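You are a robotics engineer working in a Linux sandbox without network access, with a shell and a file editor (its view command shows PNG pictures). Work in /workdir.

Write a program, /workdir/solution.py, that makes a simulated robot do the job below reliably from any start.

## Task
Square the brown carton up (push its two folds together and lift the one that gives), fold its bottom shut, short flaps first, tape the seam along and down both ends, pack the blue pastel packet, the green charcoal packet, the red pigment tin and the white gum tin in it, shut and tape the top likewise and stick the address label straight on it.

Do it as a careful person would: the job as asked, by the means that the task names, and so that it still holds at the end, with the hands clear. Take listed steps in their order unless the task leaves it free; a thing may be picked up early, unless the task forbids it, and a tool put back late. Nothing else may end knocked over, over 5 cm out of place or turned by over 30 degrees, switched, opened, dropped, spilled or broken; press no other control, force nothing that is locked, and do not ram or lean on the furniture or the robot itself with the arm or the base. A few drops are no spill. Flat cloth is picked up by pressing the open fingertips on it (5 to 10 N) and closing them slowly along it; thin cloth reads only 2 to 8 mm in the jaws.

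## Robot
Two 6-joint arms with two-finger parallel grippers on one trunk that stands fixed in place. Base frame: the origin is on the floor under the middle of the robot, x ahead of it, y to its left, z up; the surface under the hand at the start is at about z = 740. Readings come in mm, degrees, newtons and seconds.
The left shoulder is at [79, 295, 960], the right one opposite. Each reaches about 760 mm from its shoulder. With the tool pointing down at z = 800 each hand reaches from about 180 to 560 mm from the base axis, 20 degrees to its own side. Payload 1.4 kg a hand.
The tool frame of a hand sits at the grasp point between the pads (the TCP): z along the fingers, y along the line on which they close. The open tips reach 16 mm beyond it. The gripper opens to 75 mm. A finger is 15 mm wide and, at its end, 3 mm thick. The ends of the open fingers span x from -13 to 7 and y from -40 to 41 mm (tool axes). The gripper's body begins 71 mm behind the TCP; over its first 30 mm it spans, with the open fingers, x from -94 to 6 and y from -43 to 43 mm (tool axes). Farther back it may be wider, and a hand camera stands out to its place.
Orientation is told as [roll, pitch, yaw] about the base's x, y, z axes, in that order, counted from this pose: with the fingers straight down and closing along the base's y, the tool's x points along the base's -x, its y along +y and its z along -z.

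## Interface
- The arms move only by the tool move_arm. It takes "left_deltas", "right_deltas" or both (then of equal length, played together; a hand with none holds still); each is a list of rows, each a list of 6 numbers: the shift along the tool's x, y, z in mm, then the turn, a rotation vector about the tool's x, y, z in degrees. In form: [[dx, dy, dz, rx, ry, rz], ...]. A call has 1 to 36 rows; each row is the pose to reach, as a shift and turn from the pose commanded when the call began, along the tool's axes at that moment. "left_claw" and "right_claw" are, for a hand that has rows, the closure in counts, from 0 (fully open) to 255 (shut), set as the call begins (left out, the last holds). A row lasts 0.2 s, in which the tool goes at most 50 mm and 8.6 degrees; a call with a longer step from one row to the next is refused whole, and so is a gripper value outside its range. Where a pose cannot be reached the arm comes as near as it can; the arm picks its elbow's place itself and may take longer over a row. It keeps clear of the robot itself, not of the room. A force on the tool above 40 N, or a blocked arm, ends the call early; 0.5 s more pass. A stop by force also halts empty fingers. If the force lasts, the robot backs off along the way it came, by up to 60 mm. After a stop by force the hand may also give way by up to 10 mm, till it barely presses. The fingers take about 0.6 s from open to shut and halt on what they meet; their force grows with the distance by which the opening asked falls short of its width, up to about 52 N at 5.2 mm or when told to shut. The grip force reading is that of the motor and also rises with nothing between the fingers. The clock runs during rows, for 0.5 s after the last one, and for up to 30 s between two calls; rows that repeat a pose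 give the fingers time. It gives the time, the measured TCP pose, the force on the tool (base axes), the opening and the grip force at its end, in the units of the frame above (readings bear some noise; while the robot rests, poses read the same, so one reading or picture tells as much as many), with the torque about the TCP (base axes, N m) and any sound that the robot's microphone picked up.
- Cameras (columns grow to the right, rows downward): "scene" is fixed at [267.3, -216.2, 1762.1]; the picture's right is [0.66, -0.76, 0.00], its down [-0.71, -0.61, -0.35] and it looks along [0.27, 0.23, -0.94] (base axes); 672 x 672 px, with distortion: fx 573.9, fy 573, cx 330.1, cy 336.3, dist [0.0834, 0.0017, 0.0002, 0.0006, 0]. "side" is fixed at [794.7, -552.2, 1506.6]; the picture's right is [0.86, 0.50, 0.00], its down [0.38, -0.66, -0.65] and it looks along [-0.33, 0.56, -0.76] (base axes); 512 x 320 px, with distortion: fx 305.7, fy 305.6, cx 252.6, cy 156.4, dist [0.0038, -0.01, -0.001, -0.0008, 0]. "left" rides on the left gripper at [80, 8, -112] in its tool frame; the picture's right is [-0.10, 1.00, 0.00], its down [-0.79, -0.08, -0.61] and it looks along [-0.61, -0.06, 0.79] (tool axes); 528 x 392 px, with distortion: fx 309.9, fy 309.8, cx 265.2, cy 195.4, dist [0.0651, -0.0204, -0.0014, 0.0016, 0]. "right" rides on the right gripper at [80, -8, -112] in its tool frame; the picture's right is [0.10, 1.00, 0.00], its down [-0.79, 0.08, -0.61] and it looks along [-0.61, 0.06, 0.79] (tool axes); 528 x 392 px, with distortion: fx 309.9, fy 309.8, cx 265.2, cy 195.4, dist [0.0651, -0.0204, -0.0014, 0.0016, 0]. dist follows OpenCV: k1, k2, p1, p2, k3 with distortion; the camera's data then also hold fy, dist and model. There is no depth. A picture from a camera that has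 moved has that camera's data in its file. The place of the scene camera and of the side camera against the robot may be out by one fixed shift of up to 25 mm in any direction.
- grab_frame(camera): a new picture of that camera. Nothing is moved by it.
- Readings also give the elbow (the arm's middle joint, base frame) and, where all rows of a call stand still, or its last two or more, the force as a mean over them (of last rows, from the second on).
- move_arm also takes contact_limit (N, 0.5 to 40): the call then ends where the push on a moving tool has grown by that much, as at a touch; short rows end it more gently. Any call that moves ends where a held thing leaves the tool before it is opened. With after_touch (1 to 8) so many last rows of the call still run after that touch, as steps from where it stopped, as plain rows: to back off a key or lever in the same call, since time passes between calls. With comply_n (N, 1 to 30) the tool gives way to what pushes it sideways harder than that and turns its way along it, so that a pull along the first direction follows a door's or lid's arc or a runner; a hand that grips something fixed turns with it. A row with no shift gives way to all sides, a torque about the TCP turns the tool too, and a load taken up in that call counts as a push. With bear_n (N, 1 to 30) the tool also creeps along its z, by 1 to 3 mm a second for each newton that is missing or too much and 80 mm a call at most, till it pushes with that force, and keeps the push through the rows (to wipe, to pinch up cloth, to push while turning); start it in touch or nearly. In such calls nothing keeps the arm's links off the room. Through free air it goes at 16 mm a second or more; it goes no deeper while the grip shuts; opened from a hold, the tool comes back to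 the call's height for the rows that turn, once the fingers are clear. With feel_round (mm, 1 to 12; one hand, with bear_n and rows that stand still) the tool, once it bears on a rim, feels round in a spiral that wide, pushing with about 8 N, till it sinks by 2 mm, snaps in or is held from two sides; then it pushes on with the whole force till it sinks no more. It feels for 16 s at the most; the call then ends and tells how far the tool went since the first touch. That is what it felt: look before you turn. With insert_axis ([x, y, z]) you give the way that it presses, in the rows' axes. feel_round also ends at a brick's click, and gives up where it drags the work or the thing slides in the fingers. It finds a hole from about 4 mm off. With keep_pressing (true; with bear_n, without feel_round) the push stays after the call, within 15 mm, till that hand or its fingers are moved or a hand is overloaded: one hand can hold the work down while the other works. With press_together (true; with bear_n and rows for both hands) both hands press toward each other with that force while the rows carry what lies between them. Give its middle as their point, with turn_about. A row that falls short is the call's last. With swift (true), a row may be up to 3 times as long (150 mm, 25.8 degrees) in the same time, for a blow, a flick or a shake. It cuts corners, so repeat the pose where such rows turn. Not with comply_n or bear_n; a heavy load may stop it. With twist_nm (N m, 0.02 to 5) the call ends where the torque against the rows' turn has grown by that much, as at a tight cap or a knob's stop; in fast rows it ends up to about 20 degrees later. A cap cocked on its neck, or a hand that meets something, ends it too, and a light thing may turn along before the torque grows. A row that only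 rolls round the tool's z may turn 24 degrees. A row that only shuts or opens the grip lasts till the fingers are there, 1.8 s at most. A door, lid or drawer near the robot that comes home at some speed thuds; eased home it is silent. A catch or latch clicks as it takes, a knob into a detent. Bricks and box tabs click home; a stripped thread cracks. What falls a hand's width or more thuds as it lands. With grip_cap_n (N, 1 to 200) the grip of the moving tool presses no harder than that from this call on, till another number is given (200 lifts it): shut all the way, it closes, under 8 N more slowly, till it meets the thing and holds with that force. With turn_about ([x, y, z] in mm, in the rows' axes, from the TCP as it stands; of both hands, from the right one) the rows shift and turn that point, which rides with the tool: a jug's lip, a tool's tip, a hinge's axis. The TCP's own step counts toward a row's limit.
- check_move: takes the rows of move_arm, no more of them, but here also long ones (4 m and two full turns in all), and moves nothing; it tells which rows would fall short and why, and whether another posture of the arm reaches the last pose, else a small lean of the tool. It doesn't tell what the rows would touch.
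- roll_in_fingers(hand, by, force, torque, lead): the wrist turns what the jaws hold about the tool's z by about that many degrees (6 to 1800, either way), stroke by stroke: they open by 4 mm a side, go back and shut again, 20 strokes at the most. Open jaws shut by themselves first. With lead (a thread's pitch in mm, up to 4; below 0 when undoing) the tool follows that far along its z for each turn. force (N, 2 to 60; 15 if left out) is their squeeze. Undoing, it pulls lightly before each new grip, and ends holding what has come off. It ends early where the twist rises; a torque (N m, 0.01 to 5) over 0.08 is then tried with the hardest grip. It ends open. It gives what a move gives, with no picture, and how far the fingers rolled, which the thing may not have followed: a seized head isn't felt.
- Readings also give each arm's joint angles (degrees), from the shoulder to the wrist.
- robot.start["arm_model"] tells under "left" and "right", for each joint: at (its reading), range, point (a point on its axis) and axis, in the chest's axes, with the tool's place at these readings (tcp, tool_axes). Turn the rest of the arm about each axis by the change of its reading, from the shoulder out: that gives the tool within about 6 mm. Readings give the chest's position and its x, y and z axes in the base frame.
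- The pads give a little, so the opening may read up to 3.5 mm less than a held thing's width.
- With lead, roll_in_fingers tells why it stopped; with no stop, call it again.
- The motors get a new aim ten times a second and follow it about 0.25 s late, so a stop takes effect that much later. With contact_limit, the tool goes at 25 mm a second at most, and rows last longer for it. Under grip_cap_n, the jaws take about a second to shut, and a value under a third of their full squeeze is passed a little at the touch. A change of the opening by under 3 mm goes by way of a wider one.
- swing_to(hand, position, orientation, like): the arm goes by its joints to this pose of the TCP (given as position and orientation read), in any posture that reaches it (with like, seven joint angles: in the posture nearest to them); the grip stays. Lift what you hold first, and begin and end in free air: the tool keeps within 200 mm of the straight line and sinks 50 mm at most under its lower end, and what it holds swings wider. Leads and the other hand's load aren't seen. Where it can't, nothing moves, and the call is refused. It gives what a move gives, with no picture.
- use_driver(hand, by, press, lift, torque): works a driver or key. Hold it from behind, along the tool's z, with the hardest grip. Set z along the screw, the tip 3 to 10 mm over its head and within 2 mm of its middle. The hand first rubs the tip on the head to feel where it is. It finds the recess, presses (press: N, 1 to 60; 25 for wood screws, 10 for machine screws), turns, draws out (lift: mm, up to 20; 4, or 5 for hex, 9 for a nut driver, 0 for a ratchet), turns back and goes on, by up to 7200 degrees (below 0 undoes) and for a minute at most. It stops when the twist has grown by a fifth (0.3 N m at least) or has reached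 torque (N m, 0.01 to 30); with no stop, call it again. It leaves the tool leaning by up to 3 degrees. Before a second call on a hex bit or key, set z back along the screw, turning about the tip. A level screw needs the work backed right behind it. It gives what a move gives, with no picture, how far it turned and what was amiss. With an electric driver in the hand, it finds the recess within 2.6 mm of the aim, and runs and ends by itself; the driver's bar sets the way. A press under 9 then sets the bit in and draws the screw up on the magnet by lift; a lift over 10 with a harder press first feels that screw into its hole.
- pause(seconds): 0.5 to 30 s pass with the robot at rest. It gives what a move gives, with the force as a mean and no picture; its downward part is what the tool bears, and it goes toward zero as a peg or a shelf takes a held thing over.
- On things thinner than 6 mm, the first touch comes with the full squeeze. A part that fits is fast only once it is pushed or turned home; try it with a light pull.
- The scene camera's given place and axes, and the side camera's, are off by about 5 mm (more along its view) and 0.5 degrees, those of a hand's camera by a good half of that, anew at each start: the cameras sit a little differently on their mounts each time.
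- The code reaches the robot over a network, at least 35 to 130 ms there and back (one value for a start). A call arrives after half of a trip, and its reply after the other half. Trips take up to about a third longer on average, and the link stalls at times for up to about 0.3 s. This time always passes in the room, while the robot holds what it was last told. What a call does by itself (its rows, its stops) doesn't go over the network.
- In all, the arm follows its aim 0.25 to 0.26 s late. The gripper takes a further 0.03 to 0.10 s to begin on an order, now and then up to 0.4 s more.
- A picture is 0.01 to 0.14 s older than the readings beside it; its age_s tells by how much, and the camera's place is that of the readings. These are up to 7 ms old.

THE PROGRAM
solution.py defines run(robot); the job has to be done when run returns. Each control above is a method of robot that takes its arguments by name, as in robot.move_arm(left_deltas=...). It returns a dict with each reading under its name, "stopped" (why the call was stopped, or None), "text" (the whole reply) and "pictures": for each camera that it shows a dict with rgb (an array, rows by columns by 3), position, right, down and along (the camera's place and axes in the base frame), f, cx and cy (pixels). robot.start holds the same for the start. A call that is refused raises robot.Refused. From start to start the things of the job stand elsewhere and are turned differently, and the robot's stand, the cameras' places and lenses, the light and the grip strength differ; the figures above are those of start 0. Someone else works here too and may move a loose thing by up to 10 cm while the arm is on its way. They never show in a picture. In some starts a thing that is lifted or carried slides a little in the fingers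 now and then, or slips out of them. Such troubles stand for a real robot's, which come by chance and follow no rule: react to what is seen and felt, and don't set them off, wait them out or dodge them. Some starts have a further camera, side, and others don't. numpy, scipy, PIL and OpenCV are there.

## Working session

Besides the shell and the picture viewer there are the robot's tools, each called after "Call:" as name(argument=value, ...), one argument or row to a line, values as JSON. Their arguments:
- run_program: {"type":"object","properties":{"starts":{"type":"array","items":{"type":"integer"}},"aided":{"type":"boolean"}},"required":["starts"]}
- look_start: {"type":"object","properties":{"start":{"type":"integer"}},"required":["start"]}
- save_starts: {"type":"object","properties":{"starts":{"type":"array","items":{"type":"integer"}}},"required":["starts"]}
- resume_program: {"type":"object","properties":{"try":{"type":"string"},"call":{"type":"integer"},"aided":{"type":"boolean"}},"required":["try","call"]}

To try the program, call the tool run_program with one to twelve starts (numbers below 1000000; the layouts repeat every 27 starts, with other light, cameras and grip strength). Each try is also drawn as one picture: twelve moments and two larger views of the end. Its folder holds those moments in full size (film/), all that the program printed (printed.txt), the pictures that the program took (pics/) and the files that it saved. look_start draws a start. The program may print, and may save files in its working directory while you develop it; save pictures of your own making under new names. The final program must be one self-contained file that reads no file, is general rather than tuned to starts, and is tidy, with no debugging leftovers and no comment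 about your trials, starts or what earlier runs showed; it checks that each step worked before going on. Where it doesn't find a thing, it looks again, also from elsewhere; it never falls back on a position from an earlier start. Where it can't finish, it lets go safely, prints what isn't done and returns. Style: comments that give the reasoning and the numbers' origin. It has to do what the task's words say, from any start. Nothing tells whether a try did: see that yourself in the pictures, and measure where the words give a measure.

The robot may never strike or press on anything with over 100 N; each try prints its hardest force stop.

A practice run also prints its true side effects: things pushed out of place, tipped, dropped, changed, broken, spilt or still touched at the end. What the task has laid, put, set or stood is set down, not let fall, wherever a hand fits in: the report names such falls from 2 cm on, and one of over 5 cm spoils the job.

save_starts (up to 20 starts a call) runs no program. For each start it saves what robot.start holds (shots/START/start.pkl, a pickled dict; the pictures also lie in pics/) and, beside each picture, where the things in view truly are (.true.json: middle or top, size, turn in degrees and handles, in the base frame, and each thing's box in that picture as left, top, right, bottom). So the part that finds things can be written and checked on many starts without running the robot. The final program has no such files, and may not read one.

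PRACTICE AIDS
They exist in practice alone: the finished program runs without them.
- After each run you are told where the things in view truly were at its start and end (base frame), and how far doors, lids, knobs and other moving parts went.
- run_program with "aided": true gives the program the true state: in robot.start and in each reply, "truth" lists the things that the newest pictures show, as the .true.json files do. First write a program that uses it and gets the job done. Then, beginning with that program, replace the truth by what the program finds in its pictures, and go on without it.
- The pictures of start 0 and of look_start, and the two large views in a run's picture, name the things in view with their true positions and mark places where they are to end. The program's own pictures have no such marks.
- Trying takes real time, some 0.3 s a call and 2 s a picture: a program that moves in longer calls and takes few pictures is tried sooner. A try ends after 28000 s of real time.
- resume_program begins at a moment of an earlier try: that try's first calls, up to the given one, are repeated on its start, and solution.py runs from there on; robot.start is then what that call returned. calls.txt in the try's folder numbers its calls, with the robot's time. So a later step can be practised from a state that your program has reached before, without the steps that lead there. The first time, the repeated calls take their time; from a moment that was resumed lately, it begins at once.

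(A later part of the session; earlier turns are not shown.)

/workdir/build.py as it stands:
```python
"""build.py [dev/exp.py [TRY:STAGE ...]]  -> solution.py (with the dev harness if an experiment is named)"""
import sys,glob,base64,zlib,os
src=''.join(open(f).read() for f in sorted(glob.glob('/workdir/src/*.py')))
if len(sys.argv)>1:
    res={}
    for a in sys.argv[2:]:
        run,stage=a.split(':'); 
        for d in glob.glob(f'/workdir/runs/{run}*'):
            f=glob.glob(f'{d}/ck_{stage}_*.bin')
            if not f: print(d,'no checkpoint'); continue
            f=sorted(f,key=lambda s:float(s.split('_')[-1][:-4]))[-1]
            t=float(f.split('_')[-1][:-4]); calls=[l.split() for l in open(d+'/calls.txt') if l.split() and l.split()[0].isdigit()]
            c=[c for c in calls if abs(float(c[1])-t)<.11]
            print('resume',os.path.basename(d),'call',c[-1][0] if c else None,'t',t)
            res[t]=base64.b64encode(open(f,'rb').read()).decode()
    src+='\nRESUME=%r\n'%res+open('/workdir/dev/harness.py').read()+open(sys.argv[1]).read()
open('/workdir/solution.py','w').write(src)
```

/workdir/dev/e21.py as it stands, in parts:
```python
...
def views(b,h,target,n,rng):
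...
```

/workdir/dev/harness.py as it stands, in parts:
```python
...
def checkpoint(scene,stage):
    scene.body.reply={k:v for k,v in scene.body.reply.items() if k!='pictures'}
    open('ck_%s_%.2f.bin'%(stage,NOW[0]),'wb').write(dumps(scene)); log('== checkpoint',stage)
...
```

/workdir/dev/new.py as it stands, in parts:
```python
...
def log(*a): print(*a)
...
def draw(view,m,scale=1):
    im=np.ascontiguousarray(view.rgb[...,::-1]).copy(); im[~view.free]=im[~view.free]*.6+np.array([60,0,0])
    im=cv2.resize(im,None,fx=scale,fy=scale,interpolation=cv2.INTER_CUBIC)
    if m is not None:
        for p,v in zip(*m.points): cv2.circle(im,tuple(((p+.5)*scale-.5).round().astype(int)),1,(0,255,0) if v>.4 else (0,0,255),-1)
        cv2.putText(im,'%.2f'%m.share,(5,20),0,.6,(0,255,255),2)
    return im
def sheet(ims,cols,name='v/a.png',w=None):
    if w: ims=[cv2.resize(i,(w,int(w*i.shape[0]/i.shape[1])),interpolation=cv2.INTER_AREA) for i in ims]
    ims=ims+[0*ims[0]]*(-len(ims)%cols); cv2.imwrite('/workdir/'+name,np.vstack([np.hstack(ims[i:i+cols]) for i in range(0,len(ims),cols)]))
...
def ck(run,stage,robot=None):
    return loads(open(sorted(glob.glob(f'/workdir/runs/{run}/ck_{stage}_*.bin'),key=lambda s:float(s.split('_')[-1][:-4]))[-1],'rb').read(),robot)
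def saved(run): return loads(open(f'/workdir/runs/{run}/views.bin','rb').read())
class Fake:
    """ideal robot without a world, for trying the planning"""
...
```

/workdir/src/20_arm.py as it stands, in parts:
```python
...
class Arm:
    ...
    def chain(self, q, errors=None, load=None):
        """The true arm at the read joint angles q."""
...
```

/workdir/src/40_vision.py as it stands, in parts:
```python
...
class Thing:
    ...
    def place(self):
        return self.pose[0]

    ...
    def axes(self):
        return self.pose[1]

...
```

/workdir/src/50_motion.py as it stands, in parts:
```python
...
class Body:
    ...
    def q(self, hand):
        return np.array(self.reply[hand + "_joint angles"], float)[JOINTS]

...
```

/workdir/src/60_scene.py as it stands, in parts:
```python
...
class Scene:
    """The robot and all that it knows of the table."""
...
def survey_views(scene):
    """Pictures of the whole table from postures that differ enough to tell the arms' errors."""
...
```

Call:
run_program(
  starts=[1,5,8,12,18,19,23,24],
  aided=true,
)

```text
start 1: the program ran to its end; ended at 68 s after 34 calls; force stops 0; side effects: none; picture: runs/037_start1/film.png
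truly, at the start (base frame, mm): blue pastel packet middle [464.0, 185.0, 752.0], turned -95.0 degrees; brown carton inside top [460.0, -115.0, 828.0], turned -90.0 degrees; green charcoal packet middle [363.0, 136.0, 751.0], turned -60.0 degrees; red pigment tin middle [548.0, 47.0, 761.0], turned -84.0 degrees; white gum tin middle [572.0, 182.0, 758.0], turned 19.0 degrees; address label middle [670.0, 105.0, 815.0], turned -90.0 degrees; brown carton left bottom flap middle [415.0, -80.0, 749.0], turned to 0.0 degrees (shut 90.0, open 0.0); brown carton front bottom flap middle [411.0, -115.0, 742.0], turned to 0.0 degrees (shut 90.0, open 0.0); brown carton back bottom flap middle [411.0, -285.0, 752.0], turned to 0.0 degrees (shut 90.0, open 0.0); brown carton left wall middle [505.0, -80.0, 749.0], turned to 2.0 degrees (shut 90.0, open 0.0); brown carton right bottom flap middle [415.0, -320.0, 745.0], turned to -0.0 degrees (shut 90.0, open 0.0); brown carton back wall middle [505.0, -285.0, 752.0], turned to 178.0 degrees (shut 90.0, open 0.0); brown carton right wall middle [505.0, -320.0, 745.0], turned to 2.0 degrees (shut 90.0, open 0.0); brown carton left top flap middle [595.0, -80.0, 749.0], turned to 0.0 degrees (shut 90.0, open 0.0); brown carton front top flap middle [599.0, -115.0, 742.0], turned to 0.0 degrees (shut 90.0, open 0.0); brown carton back top flap middle [599.0, -285.0, 752.0], turned to 0.0 degrees (shut 90.0, open 0.0)
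truly, at the end (base frame, mm): brown carton middle [505.0, -115.0, 742.0], turned -90.0 degrees; blue pastel packet middle [464.0, 185.0, 752.0], turned -95.0 degrees; brown carton inside top [460.0, -115.0, 828.0], turned -90.0 degrees; green charcoal packet middle [363.0, 136.0, 751.0], turned -60.0 degrees; red pigment tin middle [548.0, 47.0, 761.0], turned -84.0 degrees; white gum tin middle [572.0, 182.0, 758.0], turned 19.0 degrees; address label middle [670.0, 105.0, 815.0], turned -90.0 degrees; brown carton left bottom flap middle [415.0, -80.0, 749.0], turned to 0.0 degrees (shut 90.0, open 0.0); brown carton front bottom flap middle [411.0, -115.0, 742.0], turned to 0.0 degrees (shut 90.0, open 0.0); brown carton left wall middle [505.0, -80.0, 749.0], turned to 2.0 degrees (shut 90.0, open 0.0); brown carton left top flap middle [595.0, -80.0, 749.0], turned to 0.0 degrees (shut 90.0, open 0.0); brown carton back bottom flap middle [411.0, -285.0, 752.0], turned to 0.0 degrees (shut 90.0, open 0.0); red tape gun middle [524.0, -536.0, 769.0], turned 10.0 degrees; brown carton front top flap middle [599.0, -115.0, 742.0], turned to 0.0 degrees (shut 90.0, open 0.0); brown carton right bottom flap middle [415.0, -320.0, 745.0], turned to -0.0 degrees (shut 90.0, open 0.0); brown carton back wall middle [505.0, -285.0, 752.0], turned to 178.0 degrees (shut 90.0, open 0.0)
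truly, parts that move: brown carton left bottom flap turns from 90 (shut) to 0 (open) degrees: 0 at the start, 0 to 0 on the way, 0 at the end; brown carton front bottom flap turns from 90 (shut) to 0 (open) degrees: 0 at the start, 0 to 0 on the way, 0 at the end; brown carton back bottom flap turns from 90 (shut) to 0 (open) degrees: 0 at the start, 0 to 0 on the way, 0 at the end; brown carton left wall turns from 90 (shut) to 0 (open) degrees: 2 at the start, 2 to 2 on the way, 2 at the end; brown carton right bottom flap turns from 90 (shut) to 0 (open) degrees: -0 at the start, -0 to -0 on the way, -0 at the end; brown carton back wall turns from 90 (shut) to 0 (open) degrees: 178 at the start, 178 to 178 on the way, 178 at the end; brown carton right wall turns from 90 (shut) to 0 (open) degrees: 2 at the start, 2 to 2 on the way, 2 at the end; brown carton left top flap turns from 90 (shut) to 0 (open) degrees: 0 at the start, 0 to 0 on the way, 0 at the end

start 5: the program ran to its end; ended at 63 s after 34 calls; force stops 0; side effects: none; picture: runs/037_start5/film.png
truly, at the start (base frame, mm): brown carton middle [515.0, -101.0, 742.0], turned -89.0 degrees; blue pastel packet middle [484.0, 115.0, 752.0], turned 65.0 degrees; brown carton inside top [470.0, -102.0, 828.0], turned -89.0 degrees; green charcoal packet middle [400.0, 133.0, 751.0], turned 95.0 degrees; red pigment tin middle [655.0, 101.0, 761.0], turned -96.0 degrees; white gum tin middle [640.0, 170.0, 758.0], turned -20.0 degrees; address label middle [763.0, 154.0, 815.0], turned -55.0 degrees; brown carton left bottom flap middle [425.0, -67.0, 749.0], turned to 0.0 degrees (shut 90.0, open 0.0); brown carton front bottom flap middle [421.0, -102.0, 742.0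], turned to 0.0 degrees (shut 90.0, open 0.0); brown carton back bottom flap middle [423.0, -272.0, 752.0], turned to 0.0 degrees (shut 90.0, open 0.0); brown carton left wall middle [515.0, -66.0, 749.0], turned to 2.0 degrees (shut 90.0, open 0.0); brown carton right bottom flap middle [427.0, -307.0, 745.0], turned to -0.0 degrees (shut 90.0, open 0.0); brown carton back wall middle [517.0, -271.0, 752.0], turned to 178.0 degrees (shut 90.0, open 0.0); brown carton right wall middle [517.0, -306.0, 745.0], turned to 2.0 degrees (shut 90.0, open 0.0); brown carton left top flap middle [604.0, -65.0, 749.0], turned to 0.0 degrees (shut 90.0, open 0.0); brown carton front top flap middle [609.0, -100.0, 742.0], turned to 0.0 degrees (shut 90.0, open 0.0)
truly, at the end (base frame, mm): brown carton middle [515.0, -101.0, 742.0], turned -89.0 degrees; blue pastel packet middle [484.0, 115.0, 752.0], turned 65.0 degrees; brown carton inside top [470.0, -102.0, 828.0], turned -89.0 degrees; green charcoal packet middle [400.0, 133.0, 751.0], turned 95.0 degrees; red pigment tin middle [655.0, 101.0, 761.0], turned -96.0 degrees; white gum tin middle [640.0, 170.0, 758.0], turned -20.0 degrees; address label middle [763.0, 154.0, 815.0], turned -55.0 degrees; brown carton left wall middle [515.0, -66.0, 749.0], turned to 2.0 degrees (shut 90.0, open 0.0); brown carton left top flap middle [604.0, -65.0, 749.0], turned to 0.0 degrees (shut 90.0, open 0.0); brown carton left bottom flap middle [425.0, -67.0, 749.0], turned to 0.0 degrees (shut 90.0, open 0.0); brown carton front top flap middle [609.0, -100.0, 742.0], turned to 0.0 degrees (shut 90.0, open 0.0); brown carton front bottom flap middle [421.0, -102.0, 742.0], turned to 0.0 degrees (shut 90.0, open 0.0); label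 feeder middle [785.0, 169.0, 777.0], turned -55.0 degrees; brown carton back wall middle [517.0, -271.0, 752.0], turned to 178.0 degrees (shut 90.0, open 0.0); brown carton back top flap middle [611.0, -270.0, 752.0], turned to 0.0 degrees (shut 90.0, open 0.0); brown carton back bottom flap middle [423.0, -272.0, 752.0], turned to 0.0 degrees (shut 90.0, open 0.0)
truly, parts that move: brown carton left bottom flap turns from 90 (shut) to 0 (open) degrees: 0 at the start, 0 to 0 on the way, 0 at the end; brown carton front bottom flap turns from 90 (shut) to 0 (open) degrees: 0 at the start, 0 to 0 on the way, 0 at the end; brown carton back bottom flap turns from 90 (shut) to 0 (open) degrees: 0 at the start, 0 to 0 on the way, 0 at the end; brown carton left wall turns from 90 (shut) to 0 (open) degrees: 2 at the start, 2 to 2 on the way, 2 at the end; brown carton right bottom flap turns from 90 (shut) to 0 (open) degrees: -0 at the start, -0 to -0 on the way, -0 at the end; brown carton back wall turns from 90 (shut) to 0 (open) degrees: 178 at the start, 178 to 178 on the way, 178 at the end; brown carton right wall turns from 90 (shut) to 0 (open) degrees: 2 at the start, 2 to 2 on the way, 2 at the end; brown carton left top flap turns from 90 (shut) to 0 (open) degrees: 0 at the start, 0 to 0 on the way, 0 at the end

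start 8: the program ran to its end; ended at 61 s after 34 calls; force stops 0; side effects: none; picture: runs/037_start8/film.png
truly, at the start (base frame, mm): brown carton middle [446.0, -180.0, 742.0], turned -78.0 degrees; blue pastel packet middle [469.0, 41.0, 752.0], turned -90.0 degrees; brown carton inside top [403.0, -189.0, 828.0], turned -78.0 degrees; green charcoal packet middle [380.0, 20.0, 751.0], turned 56.0 degrees; red pigment tin middle [734.0, -86.0, 761.0], turned -86.0 degrees; white gum tin middle [549.0, 23.0, 758.0], turned 138.0 degrees; address label middle [659.0, 73.0, 815.0], turned -120.0 degrees; brown carton left bottom flap middle [351.0, -165.0, 749.0], turned to 0.0 degrees (shut 90.0, open 0.0); brown carton front bottom flap middle [355.0, -200.0, 742.0], turned to 0.0 degrees (shut 90.0, open 0.0); brown carton left wall middle [439.0, -146.0, 749.0], turned to 2.0 degrees (shut 90.0, open 0.0); brown carton back bottom flap middle [391.0, -366.0, 752.0], turned to 0.0 degrees (shut 90.0, open 0.0); brown carton left top flap middle [527.0, -126.0, 749.0], turned to 0.0 degrees (shut 90.0, open 0.0); brown carton front top flap middle [538.0, -160.0, 742.0], turned to 0.0 degrees (shut 90.0, open 0.0); brown carton back wall middle [483.0, -346.0, 752.0], turned to 178.0 degrees (shut 90.0, open 0.0); brown carton right bottom flap middle [402.0, -399.0, 745.0], turned to -0.0 degrees (shut 90.0, open 0.0); brown carton right wall middle [490.0, -380.0, 745.0], turned to 2.0 degrees (shut 90.0, open 0.0)
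truly, at the end (base frame, mm): brown carton middle [446.0, -180.0, 742.0], turned -78.0 degrees; blue pastel packet middle [469.0, 41.0, 752.0], turned -90.0 degrees; brown carton inside top [403.0, -189.0, 828.0], turned -78.0 degrees; green charcoal packet middle [380.0, 20.0, 751.0], turned 56.0 degrees; red pigment tin middle [734.0, -86.0, 761.0], turned -86.0 degrees; white gum tin middle [549.0, 23.0, 758.0], turned 138.0 degrees; address label middle [659.0, 73.0, 815.0], turned -120.0 degrees; brown carton left bottom flap middle [351.0, -165.0, 749.0], turned to 0.0 degrees (shut 90.0, open 0.0); brown carton left wall middle [439.0, -146.0, 749.0], turned to 2.0 degrees (shut 90.0, open 0.0); brown carton front bottom flap middle [355.0, -200.0, 742.0], turned to 0.0 degrees (shut 90.0, open 0.0); brown carton left top flap middle [527.0, -126.0, 749.0], turned to 0.0 degrees (shut 90.0, open 0.0); brown carton front top flap middle [538.0, -160.0, 742.0], turned to 0.0 degrees (shut 90.0, open 0.0); brown carton right bottom flap middle [402.0, -399.0, 745.0], turned to -0.0 degrees (shut 90.0, open 0.0); brown carton back bottom flap middle [391.0, -366.0, 752.0], turned to 0.0 degrees (shut 90.0, open 0.0); red tape gun middle [524.0, -586.0, 769.0], turned 10.0 degrees; label feeder middle [681.0, 59.0, 777.0], turned -120.0 degrees
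truly, parts that move: brown carton left bottom flap turns from 90 (shut) to 0 (open) degrees: 0 at the start, 0 to 0 on the way, 0 at the end; brown carton front bottom flap turns from 90 (shut) to 0 (open) degrees: 0 at the start, 0 to 0 on the way, 0 at the end; brown carton left wall turns from 90 (shut) to 0 (open) degrees: 2 at the start, 2 to 2 on the way, 2 at the end; brown carton back bottom flap turns from 90 (shut) to 0 (open) degrees: 0 at the start, 0 to 0 on the way, 0 at the end; brown carton left top flap turns from 90 (shut) to 0 (open) degrees: 0 at the start, 0 to 0 on the way, 0 at the end; brown carton front top flap turns from 90 (shut) to 0 (open) degrees: 0 at the start, 0 to 0 on the way, 0 at the end; brown carton back wall turns from 90 (shut) to 0 (open) degrees: 178 at the start, 178 to 178 on the way, 178 at the end; brown carton right bottom flap turns from 90 (shut) to 0 (open) degrees: -0 at the start, -0 to -0 on the way, -0 at the end

start 12: the program ran to its end; ended at 64 s after 34 calls; force stops 0; side effects: none; picture: runs/037_start12/film.png
truly, at the start (base frame, mm): brown carton middle [408.0, -218.0, 742.0], turned -54.0 degrees; blue pastel packet middle [438.0, 13.0, 752.0], turned -91.0 degrees; brown carton inside top [372.0, -245.0, 828.0], turned -54.0 degrees; green charcoal packet middle [331.0, 89.0, 751.0], turned -118.0 degrees; red pigment tin middle [497.0, 161.0, 761.0], turned -65.0 degrees; white gum tin middle [524.0, -9.0, 758.0], turned -179.0 degrees; address label middle [652.0, 63.0, 815.0], turned -72.0 degrees; brown carton left bottom flap middle [314.0, -243.0, 749.0], turned to 0.0 degrees (shut 90.0, open 0.0); brown carton front bottom flap middle [332.0, -274.0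, 742.0], turned to 0.0 degrees (shut 90.0, open 0.0); brown carton left wall middle [387.0, -190.0, 749.0], turned to 2.0 degrees (shut 90.0, open 0.0); brown carton left top flap middle [459.0, -137.0, 749.0], turned to 0.0 degrees (shut 90.0, open 0.0); brown carton front top flap middle [483.0, -163.0, 742.0], turned to 0.0 degrees (shut 90.0, open 0.0); brown carton back bottom flap middle [433.0, -411.0, 752.0], turned to 0.0 degrees (shut 90.0, open 0.0); brown carton back wall middle [508.0, -355.0, 752.0], turned to 178.0 degrees (shut 90.0, open 0.0); brown carton right bottom flap middle [456.0, -437.0, 745.0], turned to -0.0 degrees (shut 90.0, open 0.0); brown carton back top flap middle [584.0, -300.0, 752.0], turned to 0.0 degrees (shut 90.0, open 0.0)
truly, at the end (base frame, mm): brown carton middle [408.0, -218.0, 742.0], turned -54.0 degrees; blue pastel packet middle [438.0, 13.0, 752.0], turned -91.0 degrees; brown carton inside top [372.0, -245.0, 828.0], turned -54.0 degrees; green charcoal packet middle [331.0, 89.0, 751.0], turned -118.0 degrees; red pigment tin middle [497.0, 161.0, 761.0], turned -65.0 degrees; white gum tin middle [524.0, -9.0, 758.0], turned -179.0 degrees; address label middle [652.0, 63.0, 815.0], turned -72.0 degrees; brown carton left top flap middle [459.0, -137.0, 749.0], turned to 0.0 degrees (shut 90.0, open 0.0); label feeder middle [677.0, 71.0, 777.0], turned -72.0 degrees; brown carton front top flap middle [483.0, -163.0, 742.0], turned to 0.0 degrees (shut 90.0, open 0.0); brown carton left wall middle [387.0, -190.0, 749.0], turned to 2.0 degrees (shut 90.0, open 0.0); brown carton back top flap middle [584.0, -300.0, 752.0], turned to 0.0 degrees (shut 90.0, open 0.0); brown carton left bottom flap middle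 [314.0, -243.0, 749.0], turned to 0.0 degrees (shut 90.0, open 0.0); brown carton front bottom flap middle [332.0, -274.0, 742.0], turned to 0.0 degrees (shut 90.0, open 0.0); carton leaflet middle [804.0, -236.0, 873.0], turned -86.0 degrees; brown carton right top flap middle [601.0, -330.0, 745.0], turned to -0.0 degrees (shut 90.0, open 0.0)
truly, parts that move: brown carton left bottom flap turns from 90 (shut) to 0 (open) degrees: 0 at the start, 0 to 0 on the way, 0 at the end; brown carton front bottom flap turns from 90 (shut) to 0 (open) degrees: 0 at the start, 0 to 0 on the way, 0 at the end; brown carton left wall turns from 90 (shut) to 0 (open) degrees: 2 at the start, 2 to 2 on the way, 2 at the end; brown carton left top flap turns from 90 (shut) to 0 (open) degrees: 0 at the start, 0 to 0 on the way, 0 at the end; brown carton front top flap turns from 90 (shut) to 0 (open) degrees: 0 at the start, 0 to 0 on the way, 0 at the end; brown carton back bottom flap turns from 90 (shut) to 0 (open) degrees: 0 at the start, 0 to 0 on the way, 0 at the end; brown carton back wall turns from 90 (shut) to 0 (open) degrees: 178 at the start, 178 to 178 on the way, 178 at the end; brown carton right bottom flap turns from 90 (shut) to 0 (open) degrees: -0 at the start, -0 to -0 on the way, -0 at the end

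start 18: the program ran to its end; ended at 65 s after 34 calls; force stops 0; side effects: none; picture: runs/037_start18/film.png
truly, at the start (base frame, mm): brown carton middle [506.0, -244.0, 742.0], turned -97.0 degrees; blue pastel packet middle [561.0, -28.0, 752.0], turned -117.0 degrees; brown carton inside top [462.0, -239.0, 828.0], turned -97.0 degrees; green charcoal packet middle [421.0, -18.0, 751.0], turned -85.0 degrees; red pigment tin middle [580.0, 130.0, 761.0], turned 151.0 degrees; white gum tin middle [501.0, 95.0, 758.0], turned 158.0 degrees; address label middle [716.0, -58.0, 815.0], turned -77.0 degrees; brown carton left bottom flap middle [421.0, -198.0, 749.0], turned to 0.0 degrees (shut 90.0, open 0.0); brown carton front bottom flap middle [413.0, -233.0, 742.0], turned to 0.0 degrees (shut 90.0, open 0.0); brown carton left wall middle [510.0, -209.0, 749.0], turned to 2.0 degrees (shut 90.0, open 0.0); brown carton back bottom flap middle [393.0, -402.0, 752.0], turned to 0.0 degrees (shut 90.0, open 0.0); brown carton right bottom flap middle [393.0, -437.0, 745.0], turned to -0.0 degrees (shut 90.0, open 0.0); brown carton back wall middle [487.0, -412.0, 752.0], turned to 178.0 degrees (shut 90.0, open 0.0); brown carton left top flap middle [600.0, -219.0, 749.0], turned to 0.0 degrees (shut 90.0, open 0.0); brown carton front top flap middle [599.0, -255.0, 742.0], turned to 0.0 degrees (shut 90.0, open 0.0); brown carton right wall middle [483.0, -448.0, 745.0], turned to 2.0 degrees (shut 90.0, open 0.0)
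truly, at the end (base frame, mm): brown carton middle [506.0, -244.0, 742.0], turned -97.0 degrees; blue pastel packet middle [561.0, -28.0, 752.0], turned -117.0 degrees; brown carton inside top [462.0, -239.0, 828.0], turned -97.0 degrees; green charcoal packet middle [421.0, -18.0, 751.0], turned -85.0 degrees; red pigment tin middle [580.0, 130.0, 761.0], turned 151.0 degrees; white gum tin middle [501.0, 95.0, 758.0], turned 158.0 degrees; address label middle [716.0, -58.0, 815.0], turned -77.0 degrees; brown carton left bottom flap middle [421.0, -198.0, 749.0], turned to 0.0 degrees (shut 90.0, open 0.0); brown carton front bottom flap middle [413.0, -233.0, 742.0], turned to 0.0 degrees (shut 90.0, open 0.0); brown carton left wall middle [510.0, -209.0, 749.0], turned to 2.0 degrees (shut 90.0, open 0.0); brown carton left top flap middle [600.0, -219.0, 749.0], turned to 0.0 degrees (shut 90.0, open 0.0); brown carton right bottom flap middle [393.0, -437.0, 745.0], turned to -0.0 degrees (shut 90.0, open 0.0); brown carton back bottom flap middle [393.0, -402.0, 752.0], turned to 0.0 degrees (shut 90.0, open 0.0); brown carton front top flap middle [599.0, -255.0, 742.0], turned to 0.0 degrees (shut 90.0, open 0.0); label feeder middle [741.0, -53.0, 777.0], turned -77.0 degrees; brown carton right wall middle [483.0, -448.0, 745.0], turned to 2.0 degrees (shut 90.0, open 0.0)
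truly, parts that move: brown carton left bottom flap turns from 90 (shut) to 0 (open) degrees: 0 at the start, 0 to 0 on the way, 0 at the end; brown carton front bottom flap turns from 90 (shut) to 0 (open) degrees: 0 at the start, 0 to 0 on the way, 0 at the end; brown carton left wall turns from 90 (shut) to 0 (open) degrees: 2 at the start, 2 to 2 on the way, 2 at the end; brown carton back bottom flap turns from 90 (shut) to 0 (open) degrees: 0 at the start, 0 to 0 on the way, 0 at the end; brown carton right bottom flap turns from 90 (shut) to 0 (open) degrees: -0 at the start, -0 to -0 on the way, -0 at the end; brown carton back wall turns from 90 (shut) to 0 (open) degrees: 178 at the start, 178 to 178 on the way, 178 at the end; brown carton left top flap turns from 90 (shut) to 0 (open) degrees: 0 at the start, 0 to 0 on the way, 0 at the end; brown carton front top flap turns from 90 (shut) to 0 (open) degrees: 0 at the start, 0 to 0 on the way, 0 at the end

start 19: the program ran to its end; ended at 66 s after 34 calls; force stops 0; side effects: none; picture: runs/037_start19/film.png
truly, at the start (base frame, mm): brown carton middle [505.0, -165.0, 742.0], turned -90.0 degrees; blue pastel packet middle [465.0, 45.0, 752.0], turned -87.0 degrees; brown carton inside top [460.0, -165.0, 828.0], turned -90.0 degrees; green charcoal packet middle [385.0, 50.0, 751.0], turned -94.0 degrees; red pigment tin middle [431.0, 172.0, 761.0], turned 148.0 degrees; white gum tin middle [341.0, -52.0, 758.0], turned 88.0 degrees; address label middle [670.0, 55.0, 815.0], turned -90.0 degrees; brown carton front bottom flap middle [411.0, -165.0, 742.0], turned to 0.0 degrees (shut 90.0, open 0.0); brown carton left bottom flap middle [415.0, -130.0, 749.0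], turned to 0.0 degrees (shut 90.0, open 0.0); brown carton back bottom flap middle [411.0, -335.0, 752.0], turned to 0.0 degrees (shut 90.0, open 0.0); brown carton left wall middle [505.0, -130.0, 749.0], turned to 2.0 degrees (shut 90.0, open 0.0); brown carton right bottom flap middle [415.0, -370.0, 745.0], turned to -0.0 degrees (shut 90.0, open 0.0); brown carton back wall middle [505.0, -335.0, 752.0], turned to 178.0 degrees (shut 90.0, open 0.0); brown carton right wall middle [505.0, -370.0, 745.0], turned to 2.0 degrees (shut 90.0, open 0.0); brown carton left top flap middle [595.0, -130.0, 749.0], turned to 0.0 degrees (shut 90.0, open 0.0); brown carton front top flap middle [599.0, -165.0, 742.0], turned to 0.0 degrees (shut 90.0, open 0.0)
truly, at the end (base frame, mm): brown carton middle [505.0, -165.0, 742.0], turned -90.0 degrees; blue pastel packet middle [465.0, 45.0, 752.0], turned -87.0 degrees; brown carton inside top [460.0, -165.0, 828.0], turned -90.0 degrees; green charcoal packet middle [385.0, 50.0, 751.0], turned -94.0 degrees; red pigment tin middle [431.0, 172.0, 761.0], turned 148.0 degrees; white gum tin middle [341.0, -52.0, 758.0], turned 88.0 degrees; address label middle [670.0, 55.0, 815.0], turned -90.0 degrees; brown carton left bottom flap middle [415.0, -130.0, 749.0], turned to 0.0 degrees (shut 90.0, open 0.0); brown carton front bottom flap middle [411.0, -165.0, 742.0], turned to 0.0 degrees (shut 90.0, open 0.0); brown carton left wall middle [505.0, -130.0, 749.0], turned to 2.0 degrees (shut 90.0, open 0.0); brown carton right bottom flap middle [415.0, -370.0, 745.0], turned to -0.0 degrees (shut 90.0, open 0.0); red tape gun middle [524.0, -586.0, 769.0], turned 10.0 degrees; brown carton back bottom flap middle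 [411.0, -335.0, 752.0], turned to 0.0 degrees (shut 90.0, open 0.0); brown carton left top flap middle [595.0, -130.0, 749.0], turned to 0.0 degrees (shut 90.0, open 0.0); brown carton front top flap middle [599.0, -165.0, 742.0], turned to 0.0 degrees (shut 90.0, open 0.0); brown carton right wall middle [505.0, -370.0, 745.0], turned to 2.0 degrees (shut 90.0, open 0.0)
truly, parts that move: brown carton front bottom flap turns from 90 (shut) to 0 (open) degrees: 0 at the start, 0 to 0 on the way, 0 at the end; brown carton left bottom flap turns from 90 (shut) to 0 (open) degrees: 0 at the start, 0 to 0 on the way, 0 at the end; brown carton back bottom flap turns from 90 (shut) to 0 (open) degrees: 0 at the start, 0 to 0 on the way, 0 at the end; brown carton left wall turns from 90 (shut) to 0 (open) degrees: 2 at the start, 2 to 2 on the way, 2 at the end; brown carton right bottom flap turns from 90 (shut) to 0 (open) degrees: -0 at the start, -0 to -0 on the way, -0 at the end; brown carton back wall turns from 90 (shut) to 0 (open) degrees: 178 at the start, 178 to 178 on the way, 178 at the end; brown carton right wall turns from 90 (shut) to 0 (open) degrees: 2 at the start, 2 to 2 on the way, 2 at the end; brown carton left top flap turns from 90 (shut) to 0 (open) degrees: 0 at the start, 0 to 0 on the way, 0 at the end

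start 23: the program ran to its end; ended at 65 s after 34 calls; force stops 0; side effects: none; picture: runs/037_start23/film.png
truly, at the start (base frame, mm): brown carton middle [380.0, -234.0, 742.0], turned -79.0 degrees; blue pastel packet middle [342.0, -8.0, 752.0], turned -62.0 degrees; brown carton inside top [336.0, -243.0, 828.0], turned -79.0 degrees; green charcoal packet middle [532.0, 47.0, 751.0], turned -82.0 degrees; red pigment tin middle [380.0, 151.0, 761.0], turned 69.0 degrees; white gum tin middle [431.0, 3.0, 758.0], turned 91.0 degrees; address label middle [659.0, 20.0, 815.0], turned -82.0 degrees; brown carton left bottom flap middle [285.0, -217.0, 749.0], turned to 0.0 degrees (shut 90.0, open 0.0); brown carton front bottom flap middle [288.0, -252.0, 742.0], turned to 0.0 degrees (shut 90.0, open 0.0); brown carton left wall middle [373.0, -200.0, 749.0], turned to 2.0 degrees (shut 90.0, open 0.0); brown carton left top flap middle [462.0, -183.0, 749.0], turned to 0.0 degrees (shut 90.0, open 0.0); brown carton back bottom flap middle [319.0, -419.0, 752.0], turned to 0.0 degrees (shut 90.0, open 0.0); brown carton front top flap middle [472.0, -217.0, 742.0], turned to 0.0 degrees (shut 90.0, open 0.0); brown carton back wall middle [411.0, -401.0, 752.0], turned to 178.0 degrees (shut 90.0, open 0.0); brown carton right bottom flap middle [330.0, -452.0, 745.0], turned to -0.0 degrees (shut 90.0, open 0.0); brown carton right wall middle [418.0, -436.0, 745.0], turned to 2.0 degrees (shut 90.0, open 0.0)
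truly, at the end (base frame, mm): brown carton middle [380.0, -234.0, 742.0], turned -79.0 degrees; blue pastel packet middle [342.0, -8.0, 752.0], turned -62.0 degrees; brown carton inside top [336.0, -243.0, 828.0], turned -79.0 degrees; green charcoal packet middle [532.0, 47.0, 751.0], turned -82.0 degrees; red pigment tin middle [380.0, 151.0, 761.0], turned 69.0 degrees; white gum tin middle [431.0, 3.0, 758.0], turned 91.0 degrees; address label middle [659.0, 20.0, 815.0], turned -82.0 degrees; brown carton left wall middle [373.0, -200.0, 749.0], turned to 2.0 degrees (shut 90.0, open 0.0); brown carton left top flap middle [462.0, -183.0, 749.0], turned to 0.0 degrees (shut 90.0, open 0.0); brown carton left bottom flap middle [285.0, -217.0, 749.0], turned to 0.0 degrees (shut 90.0, open 0.0); brown carton front top flap middle [472.0, -217.0, 742.0], turned to 0.0 degrees (shut 90.0, open 0.0); brown carton front bottom flap middle [288.0, -252.0, 742.0], turned to 0.0 degrees (shut 90.0, open 0.0); brown carton right bottom flap middle [330.0, -452.0, 745.0], turned to -0.0 degrees (shut 90.0, open 0.0); brown carton back bottom flap middle [319.0, -419.0, 752.0], turned to 0.0 degrees (shut 90.0, open 0.0); label feeder middle [685.0, 23.0, 777.0], turned -82.0 degrees; brown carton right wall middle [418.0, -436.0, 745.0], turned to 2.0 degrees (shut 90.0, open 0.0)
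truly, parts that move: brown carton left bottom flap turns from 90 (shut) to 0 (open) degrees: 0 at the start, 0 to 0 on the way, 0 at the end; brown carton front bottom flap turns from 90 (shut) to 0 (open) degrees: 0 at the start, 0 to 0 on the way, 0 at the end; brown carton left wall turns from 90 (shut) to 0 (open) degrees: 2 at the start, 2 to 2 on the way, 2 at the end; brown carton left top flap turns from 90 (shut) to 0 (open) degrees: 0 at the start, 0 to 0 on the way, 0 at the end; brown carton back bottom flap turns from 90 (shut) to 0 (open) degrees: 0 at the start, 0 to 0 on the way, 0 at the end; brown carton front top flap turns from 90 (shut) to 0 (open) degrees: 0 at the start, 0 to 0 on the way, 0 at the end; brown carton back wall turns from 90 (shut) to 0 (open) degrees: 178 at the start, 178 to 178 on the way, 178 at the end; brown carton right bottom flap turns from 90 (shut) to 0 (open) degrees: -0 at the start, -0 to -0 on the way, -0 at the end

start 24: the program ran to its end; ended at 64 s after 33 calls; force stops 0; side effects: none; picture: runs/037_start24/film.png
truly, at the start (base frame, mm): brown carton middle [422.0, -66.0, 742.0], turned -76.0 degrees; blue pastel packet middle [485.0, 226.0, 752.0], turned 111.0 degrees; brown carton inside top [379.0, -77.0, 828.0], turned -76.0 degrees; green charcoal packet middle [371.0, 140.0, 751.0], turned -116.0 degrees; red pigment tin middle [594.0, 139.0, 761.0], turned -25.0 degrees; white gum tin middle [688.0, 16.0, 758.0], turned 163.0 degrees; address label middle [609.0, 274.0, 815.0], turned -74.0 degrees; brown carton left bottom flap middle [326.0, -54.0, 749.0], turned to 0.0 degrees (shut 90.0, open 0.0); brown carton front bottom flap middle [331.0, -89.0, 742.0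], turned to 0.0 degrees (shut 90.0, open 0.0); brown carton left wall middle [414.0, -32.0, 749.0], turned to 2.0 degrees (shut 90.0, open 0.0); brown carton back bottom flap middle [372.0, -254.0, 752.0], turned to 0.0 degrees (shut 90.0, open 0.0); brown carton left top flap middle [501.0, -11.0, 749.0], turned to 0.0 degrees (shut 90.0, open 0.0); brown carton back wall middle [463.0, -231.0, 752.0], turned to 178.0 degrees (shut 90.0, open 0.0); brown carton front top flap middle [513.0, -44.0, 742.0], turned to 0.0 degrees (shut 90.0, open 0.0); brown carton right bottom flap middle [384.0, -287.0, 745.0], turned to -0.0 degrees (shut 90.0, open 0.0); brown carton right wall middle [471.0, -265.0, 745.0], turned to 2.0 degrees (shut 90.0, open 0.0)
truly, at the end (base frame, mm): blue pastel packet middle [485.0, 226.0, 752.0], turned 111.0 degrees; brown carton inside top [379.0, -77.0, 828.0], turned -76.0 degrees; green charcoal packet middle [371.0, 140.0, 751.0], turned -116.0 degrees; red pigment tin middle [594.0, 139.0, 761.0], turned -25.0 degrees; white gum tin middle [688.0, 16.0, 758.0], turned 163.0 degrees; address label middle [609.0, 274.0, 815.0], turned -74.0 degrees; brown carton left bottom flap middle [326.0, -54.0, 749.0], turned to 0.0 degrees (shut 90.0, open 0.0); brown carton front bottom flap middle [331.0, -89.0, 742.0], turned to 0.0 degrees (shut 90.0, open 0.0); brown carton left wall middle [414.0, -32.0, 749.0], turned to 2.0 degrees (shut 90.0, open 0.0); brown carton back bottom flap middle [372.0, -254.0, 752.0], turned to 0.0 degrees (shut 90.0, open 0.0); brown carton right bottom flap middle [384.0, -287.0, 745.0], turned to -0.0 degrees (shut 90.0, open 0.0); brown carton back wall middle [463.0, -231.0, 752.0], turned to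 178.0 degrees (shut 90.0, open 0.0); brown carton left top flap middle [501.0, -11.0, 749.0], turned to 0.0 degrees (shut 90.0, open 0.0); brown carton front top flap middle [513.0, -44.0, 742.0], turned to 0.0 degrees (shut 90.0, open 0.0); brown carton right wall middle [471.0, -265.0, 745.0], turned to 2.0 degrees (shut 90.0, open 0.0); red tape gun middle [524.0, -486.0, 769.0], turned 10.0 degrees
truly, parts that move: brown carton left bottom flap turns from 90 (shut) to 0 (open) degrees: 0 at the start, 0 to 0 on the way, 0 at the end; brown carton front bottom flap turns from 90 (shut) to 0 (open) degrees: 0 at the start, 0 to 0 on the way, 0 at the end; brown carton left wall turns from 90 (shut) to 0 (open) degrees: 2 at the start, 2 to 2 on the way, 2 at the end; brown carton back bottom flap turns from 90 (shut) to 0 (open) degrees: 0 at the start, 0 to 0 on the way, 0 at the end; brown carton left top flap turns from 90 (shut) to 0 (open) degrees: 0 at the start, 0 to 0 on the way, 0 at the end; brown carton back wall turns from 90 (shut) to 0 (open) degrees: 178 at the start, 178 to 178 on the way, 178 at the end; brown carton front top flap turns from 90 (shut) to 0 (open) degrees: 0 at the start, 0 to 0 on the way, 0 at the end; brown carton right bottom flap turns from 90 (shut) to 0 (open) degrees: -0 at the start, -0 to -0 on the way, -0 at the end
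FAILED at 64.4 e 1107, in main
    VIEWS.extend(survey_views(scene)); checkpoint(scene,'views')
                 ~~~~~~~~~~~~^^^^^^^
  File "solution.py", line 1054, in survey_views
    views.append(scene.look(hand, area, UNKNOWN_ROOM, distances=(330, 520), unlike=views))
                 ~~~~~~~~~~^^^^^^^^^^^^^^^^^^^^^^^^^^^^^^^^^^^^^^^^^^^^^^^^^^^^^^^^^^^^^^
  File "solution.py", line 1032, in look
    self.body.travel({hand: self.vantage(hand, points, room, **wishes)}, room)
    ~~~~~~~~~~~~~~~~^^^^^^^^^^^^^^^^^^^^^^^^^^^^^^^^^^^^^^^^^^^^^^^^^^^^^^^^^^
  File "solution.py", line 964, in travel
    raise GiveUp("a move through free air was stopped")
<run_path>.GiveUp: a move through free air was stopped
```

```bash
cd /workdir; grep -H STOP runs/037*/log.txt; tail -3 runs/037_start24/calls.txt | cut -c1-300; tail -14 runs/037_start1/log.txt; ls -la runs/037_start1 | head -20
```

```text
runs/037_start24/log.txt:64.4 STOP None ['left hand out of reach, approached as far as the arm can']
31 62.5 s move_arm
32 62.5 s grab_frame
33 64.4 s move_arm
68.2 == checkpoint views
68.2 left [[ 0.1  0.2  0.   0.5  0.5  0.1]
 [-0.1 -0.1  0.1  0.1 -0.1  0.2]]
68.2 right [[ 0.1 -0.  -0.   0.3  0.3  0.6]
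 [ 0.1  0.  -0.1 -0.5  0.1 -0.1]]
total 2324
drwxr-xr-x  4 agent agent    4096 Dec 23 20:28 .
drwxr-xr-x 47 agent agent    4096 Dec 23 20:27 ..
-rw-r--r--  1 agent agent     666 Jan  1  1970 calls.txt
-rw-r--r--  1 agent agent  124994 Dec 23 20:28 ck_views_68.20.bin
drwxr-xr-x  2 agent agent    4096 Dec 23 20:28 film
-rw-r--r--  1 agent agent 1070728 Jan  1  1970 film.png
-rw-r--r--  1 agent agent     180 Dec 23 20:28 log.txt
drwxr-xr-x  2 agent agent    4096 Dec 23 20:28 pics
-rw-r--r--  1 agent agent       0 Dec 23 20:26 printed.txt
-rw-r--r--  1 agent agent   52123 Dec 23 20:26 solution.py
-rw-r--r--  1 agent agent 1100121 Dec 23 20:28 views.bin
```

```bash
cd /workdir && ls runs/037_start24/pics | tail -3; ls runs/037_start24/film | tail -3; cat > dev/w5.py <<'E'
exec(open('/workdir/dev/new.py').read())
r=Fake(24); s=Scene(r); V=survey_views(s)
for v in V[-3:]: c=s.body.arms[v.hand].chain(v.q); print(v.hand,v.q.round(),c.place.round(),c.axes[:,2],c.points[2:5].round().tolist())
V,T=saved('037_start1')
sheet([draw(v,None) for v in V],5,w=330)
E
python dev/w5.py
```

```text
039_left.png
041_left.json
041_left.png
09_59s.png
10_64s.png
11_64s.png
left [  64.   20.  104.    6.  103. -106.] [ 362. -136.  975.] [ 0.53 -0.56 -0.64] [[106.0, 199.0, 1205.0], [212.0, -11.0, 1114.0], [237.0, -61.0, 1065.0]]
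left [ 34.  15.  87.  33.  73. -90.] [ 483.    9. 1045.] [ 0.4  -0.61 -0.68] [[132.0, 250.0, 1212.0], [341.0, 109.0, 1220.0], [385.0, 81.0, 1167.0]]
left [ 69. -14. 151. -29. 122. -98.] [ 299.   18. 1017.] [ 0.78 -0.56 -0.27] [[41.0, 340.0, 1213.0], [117.0, 145.0, 1073.0], [142.0, 80.0, 1049.0]]
```

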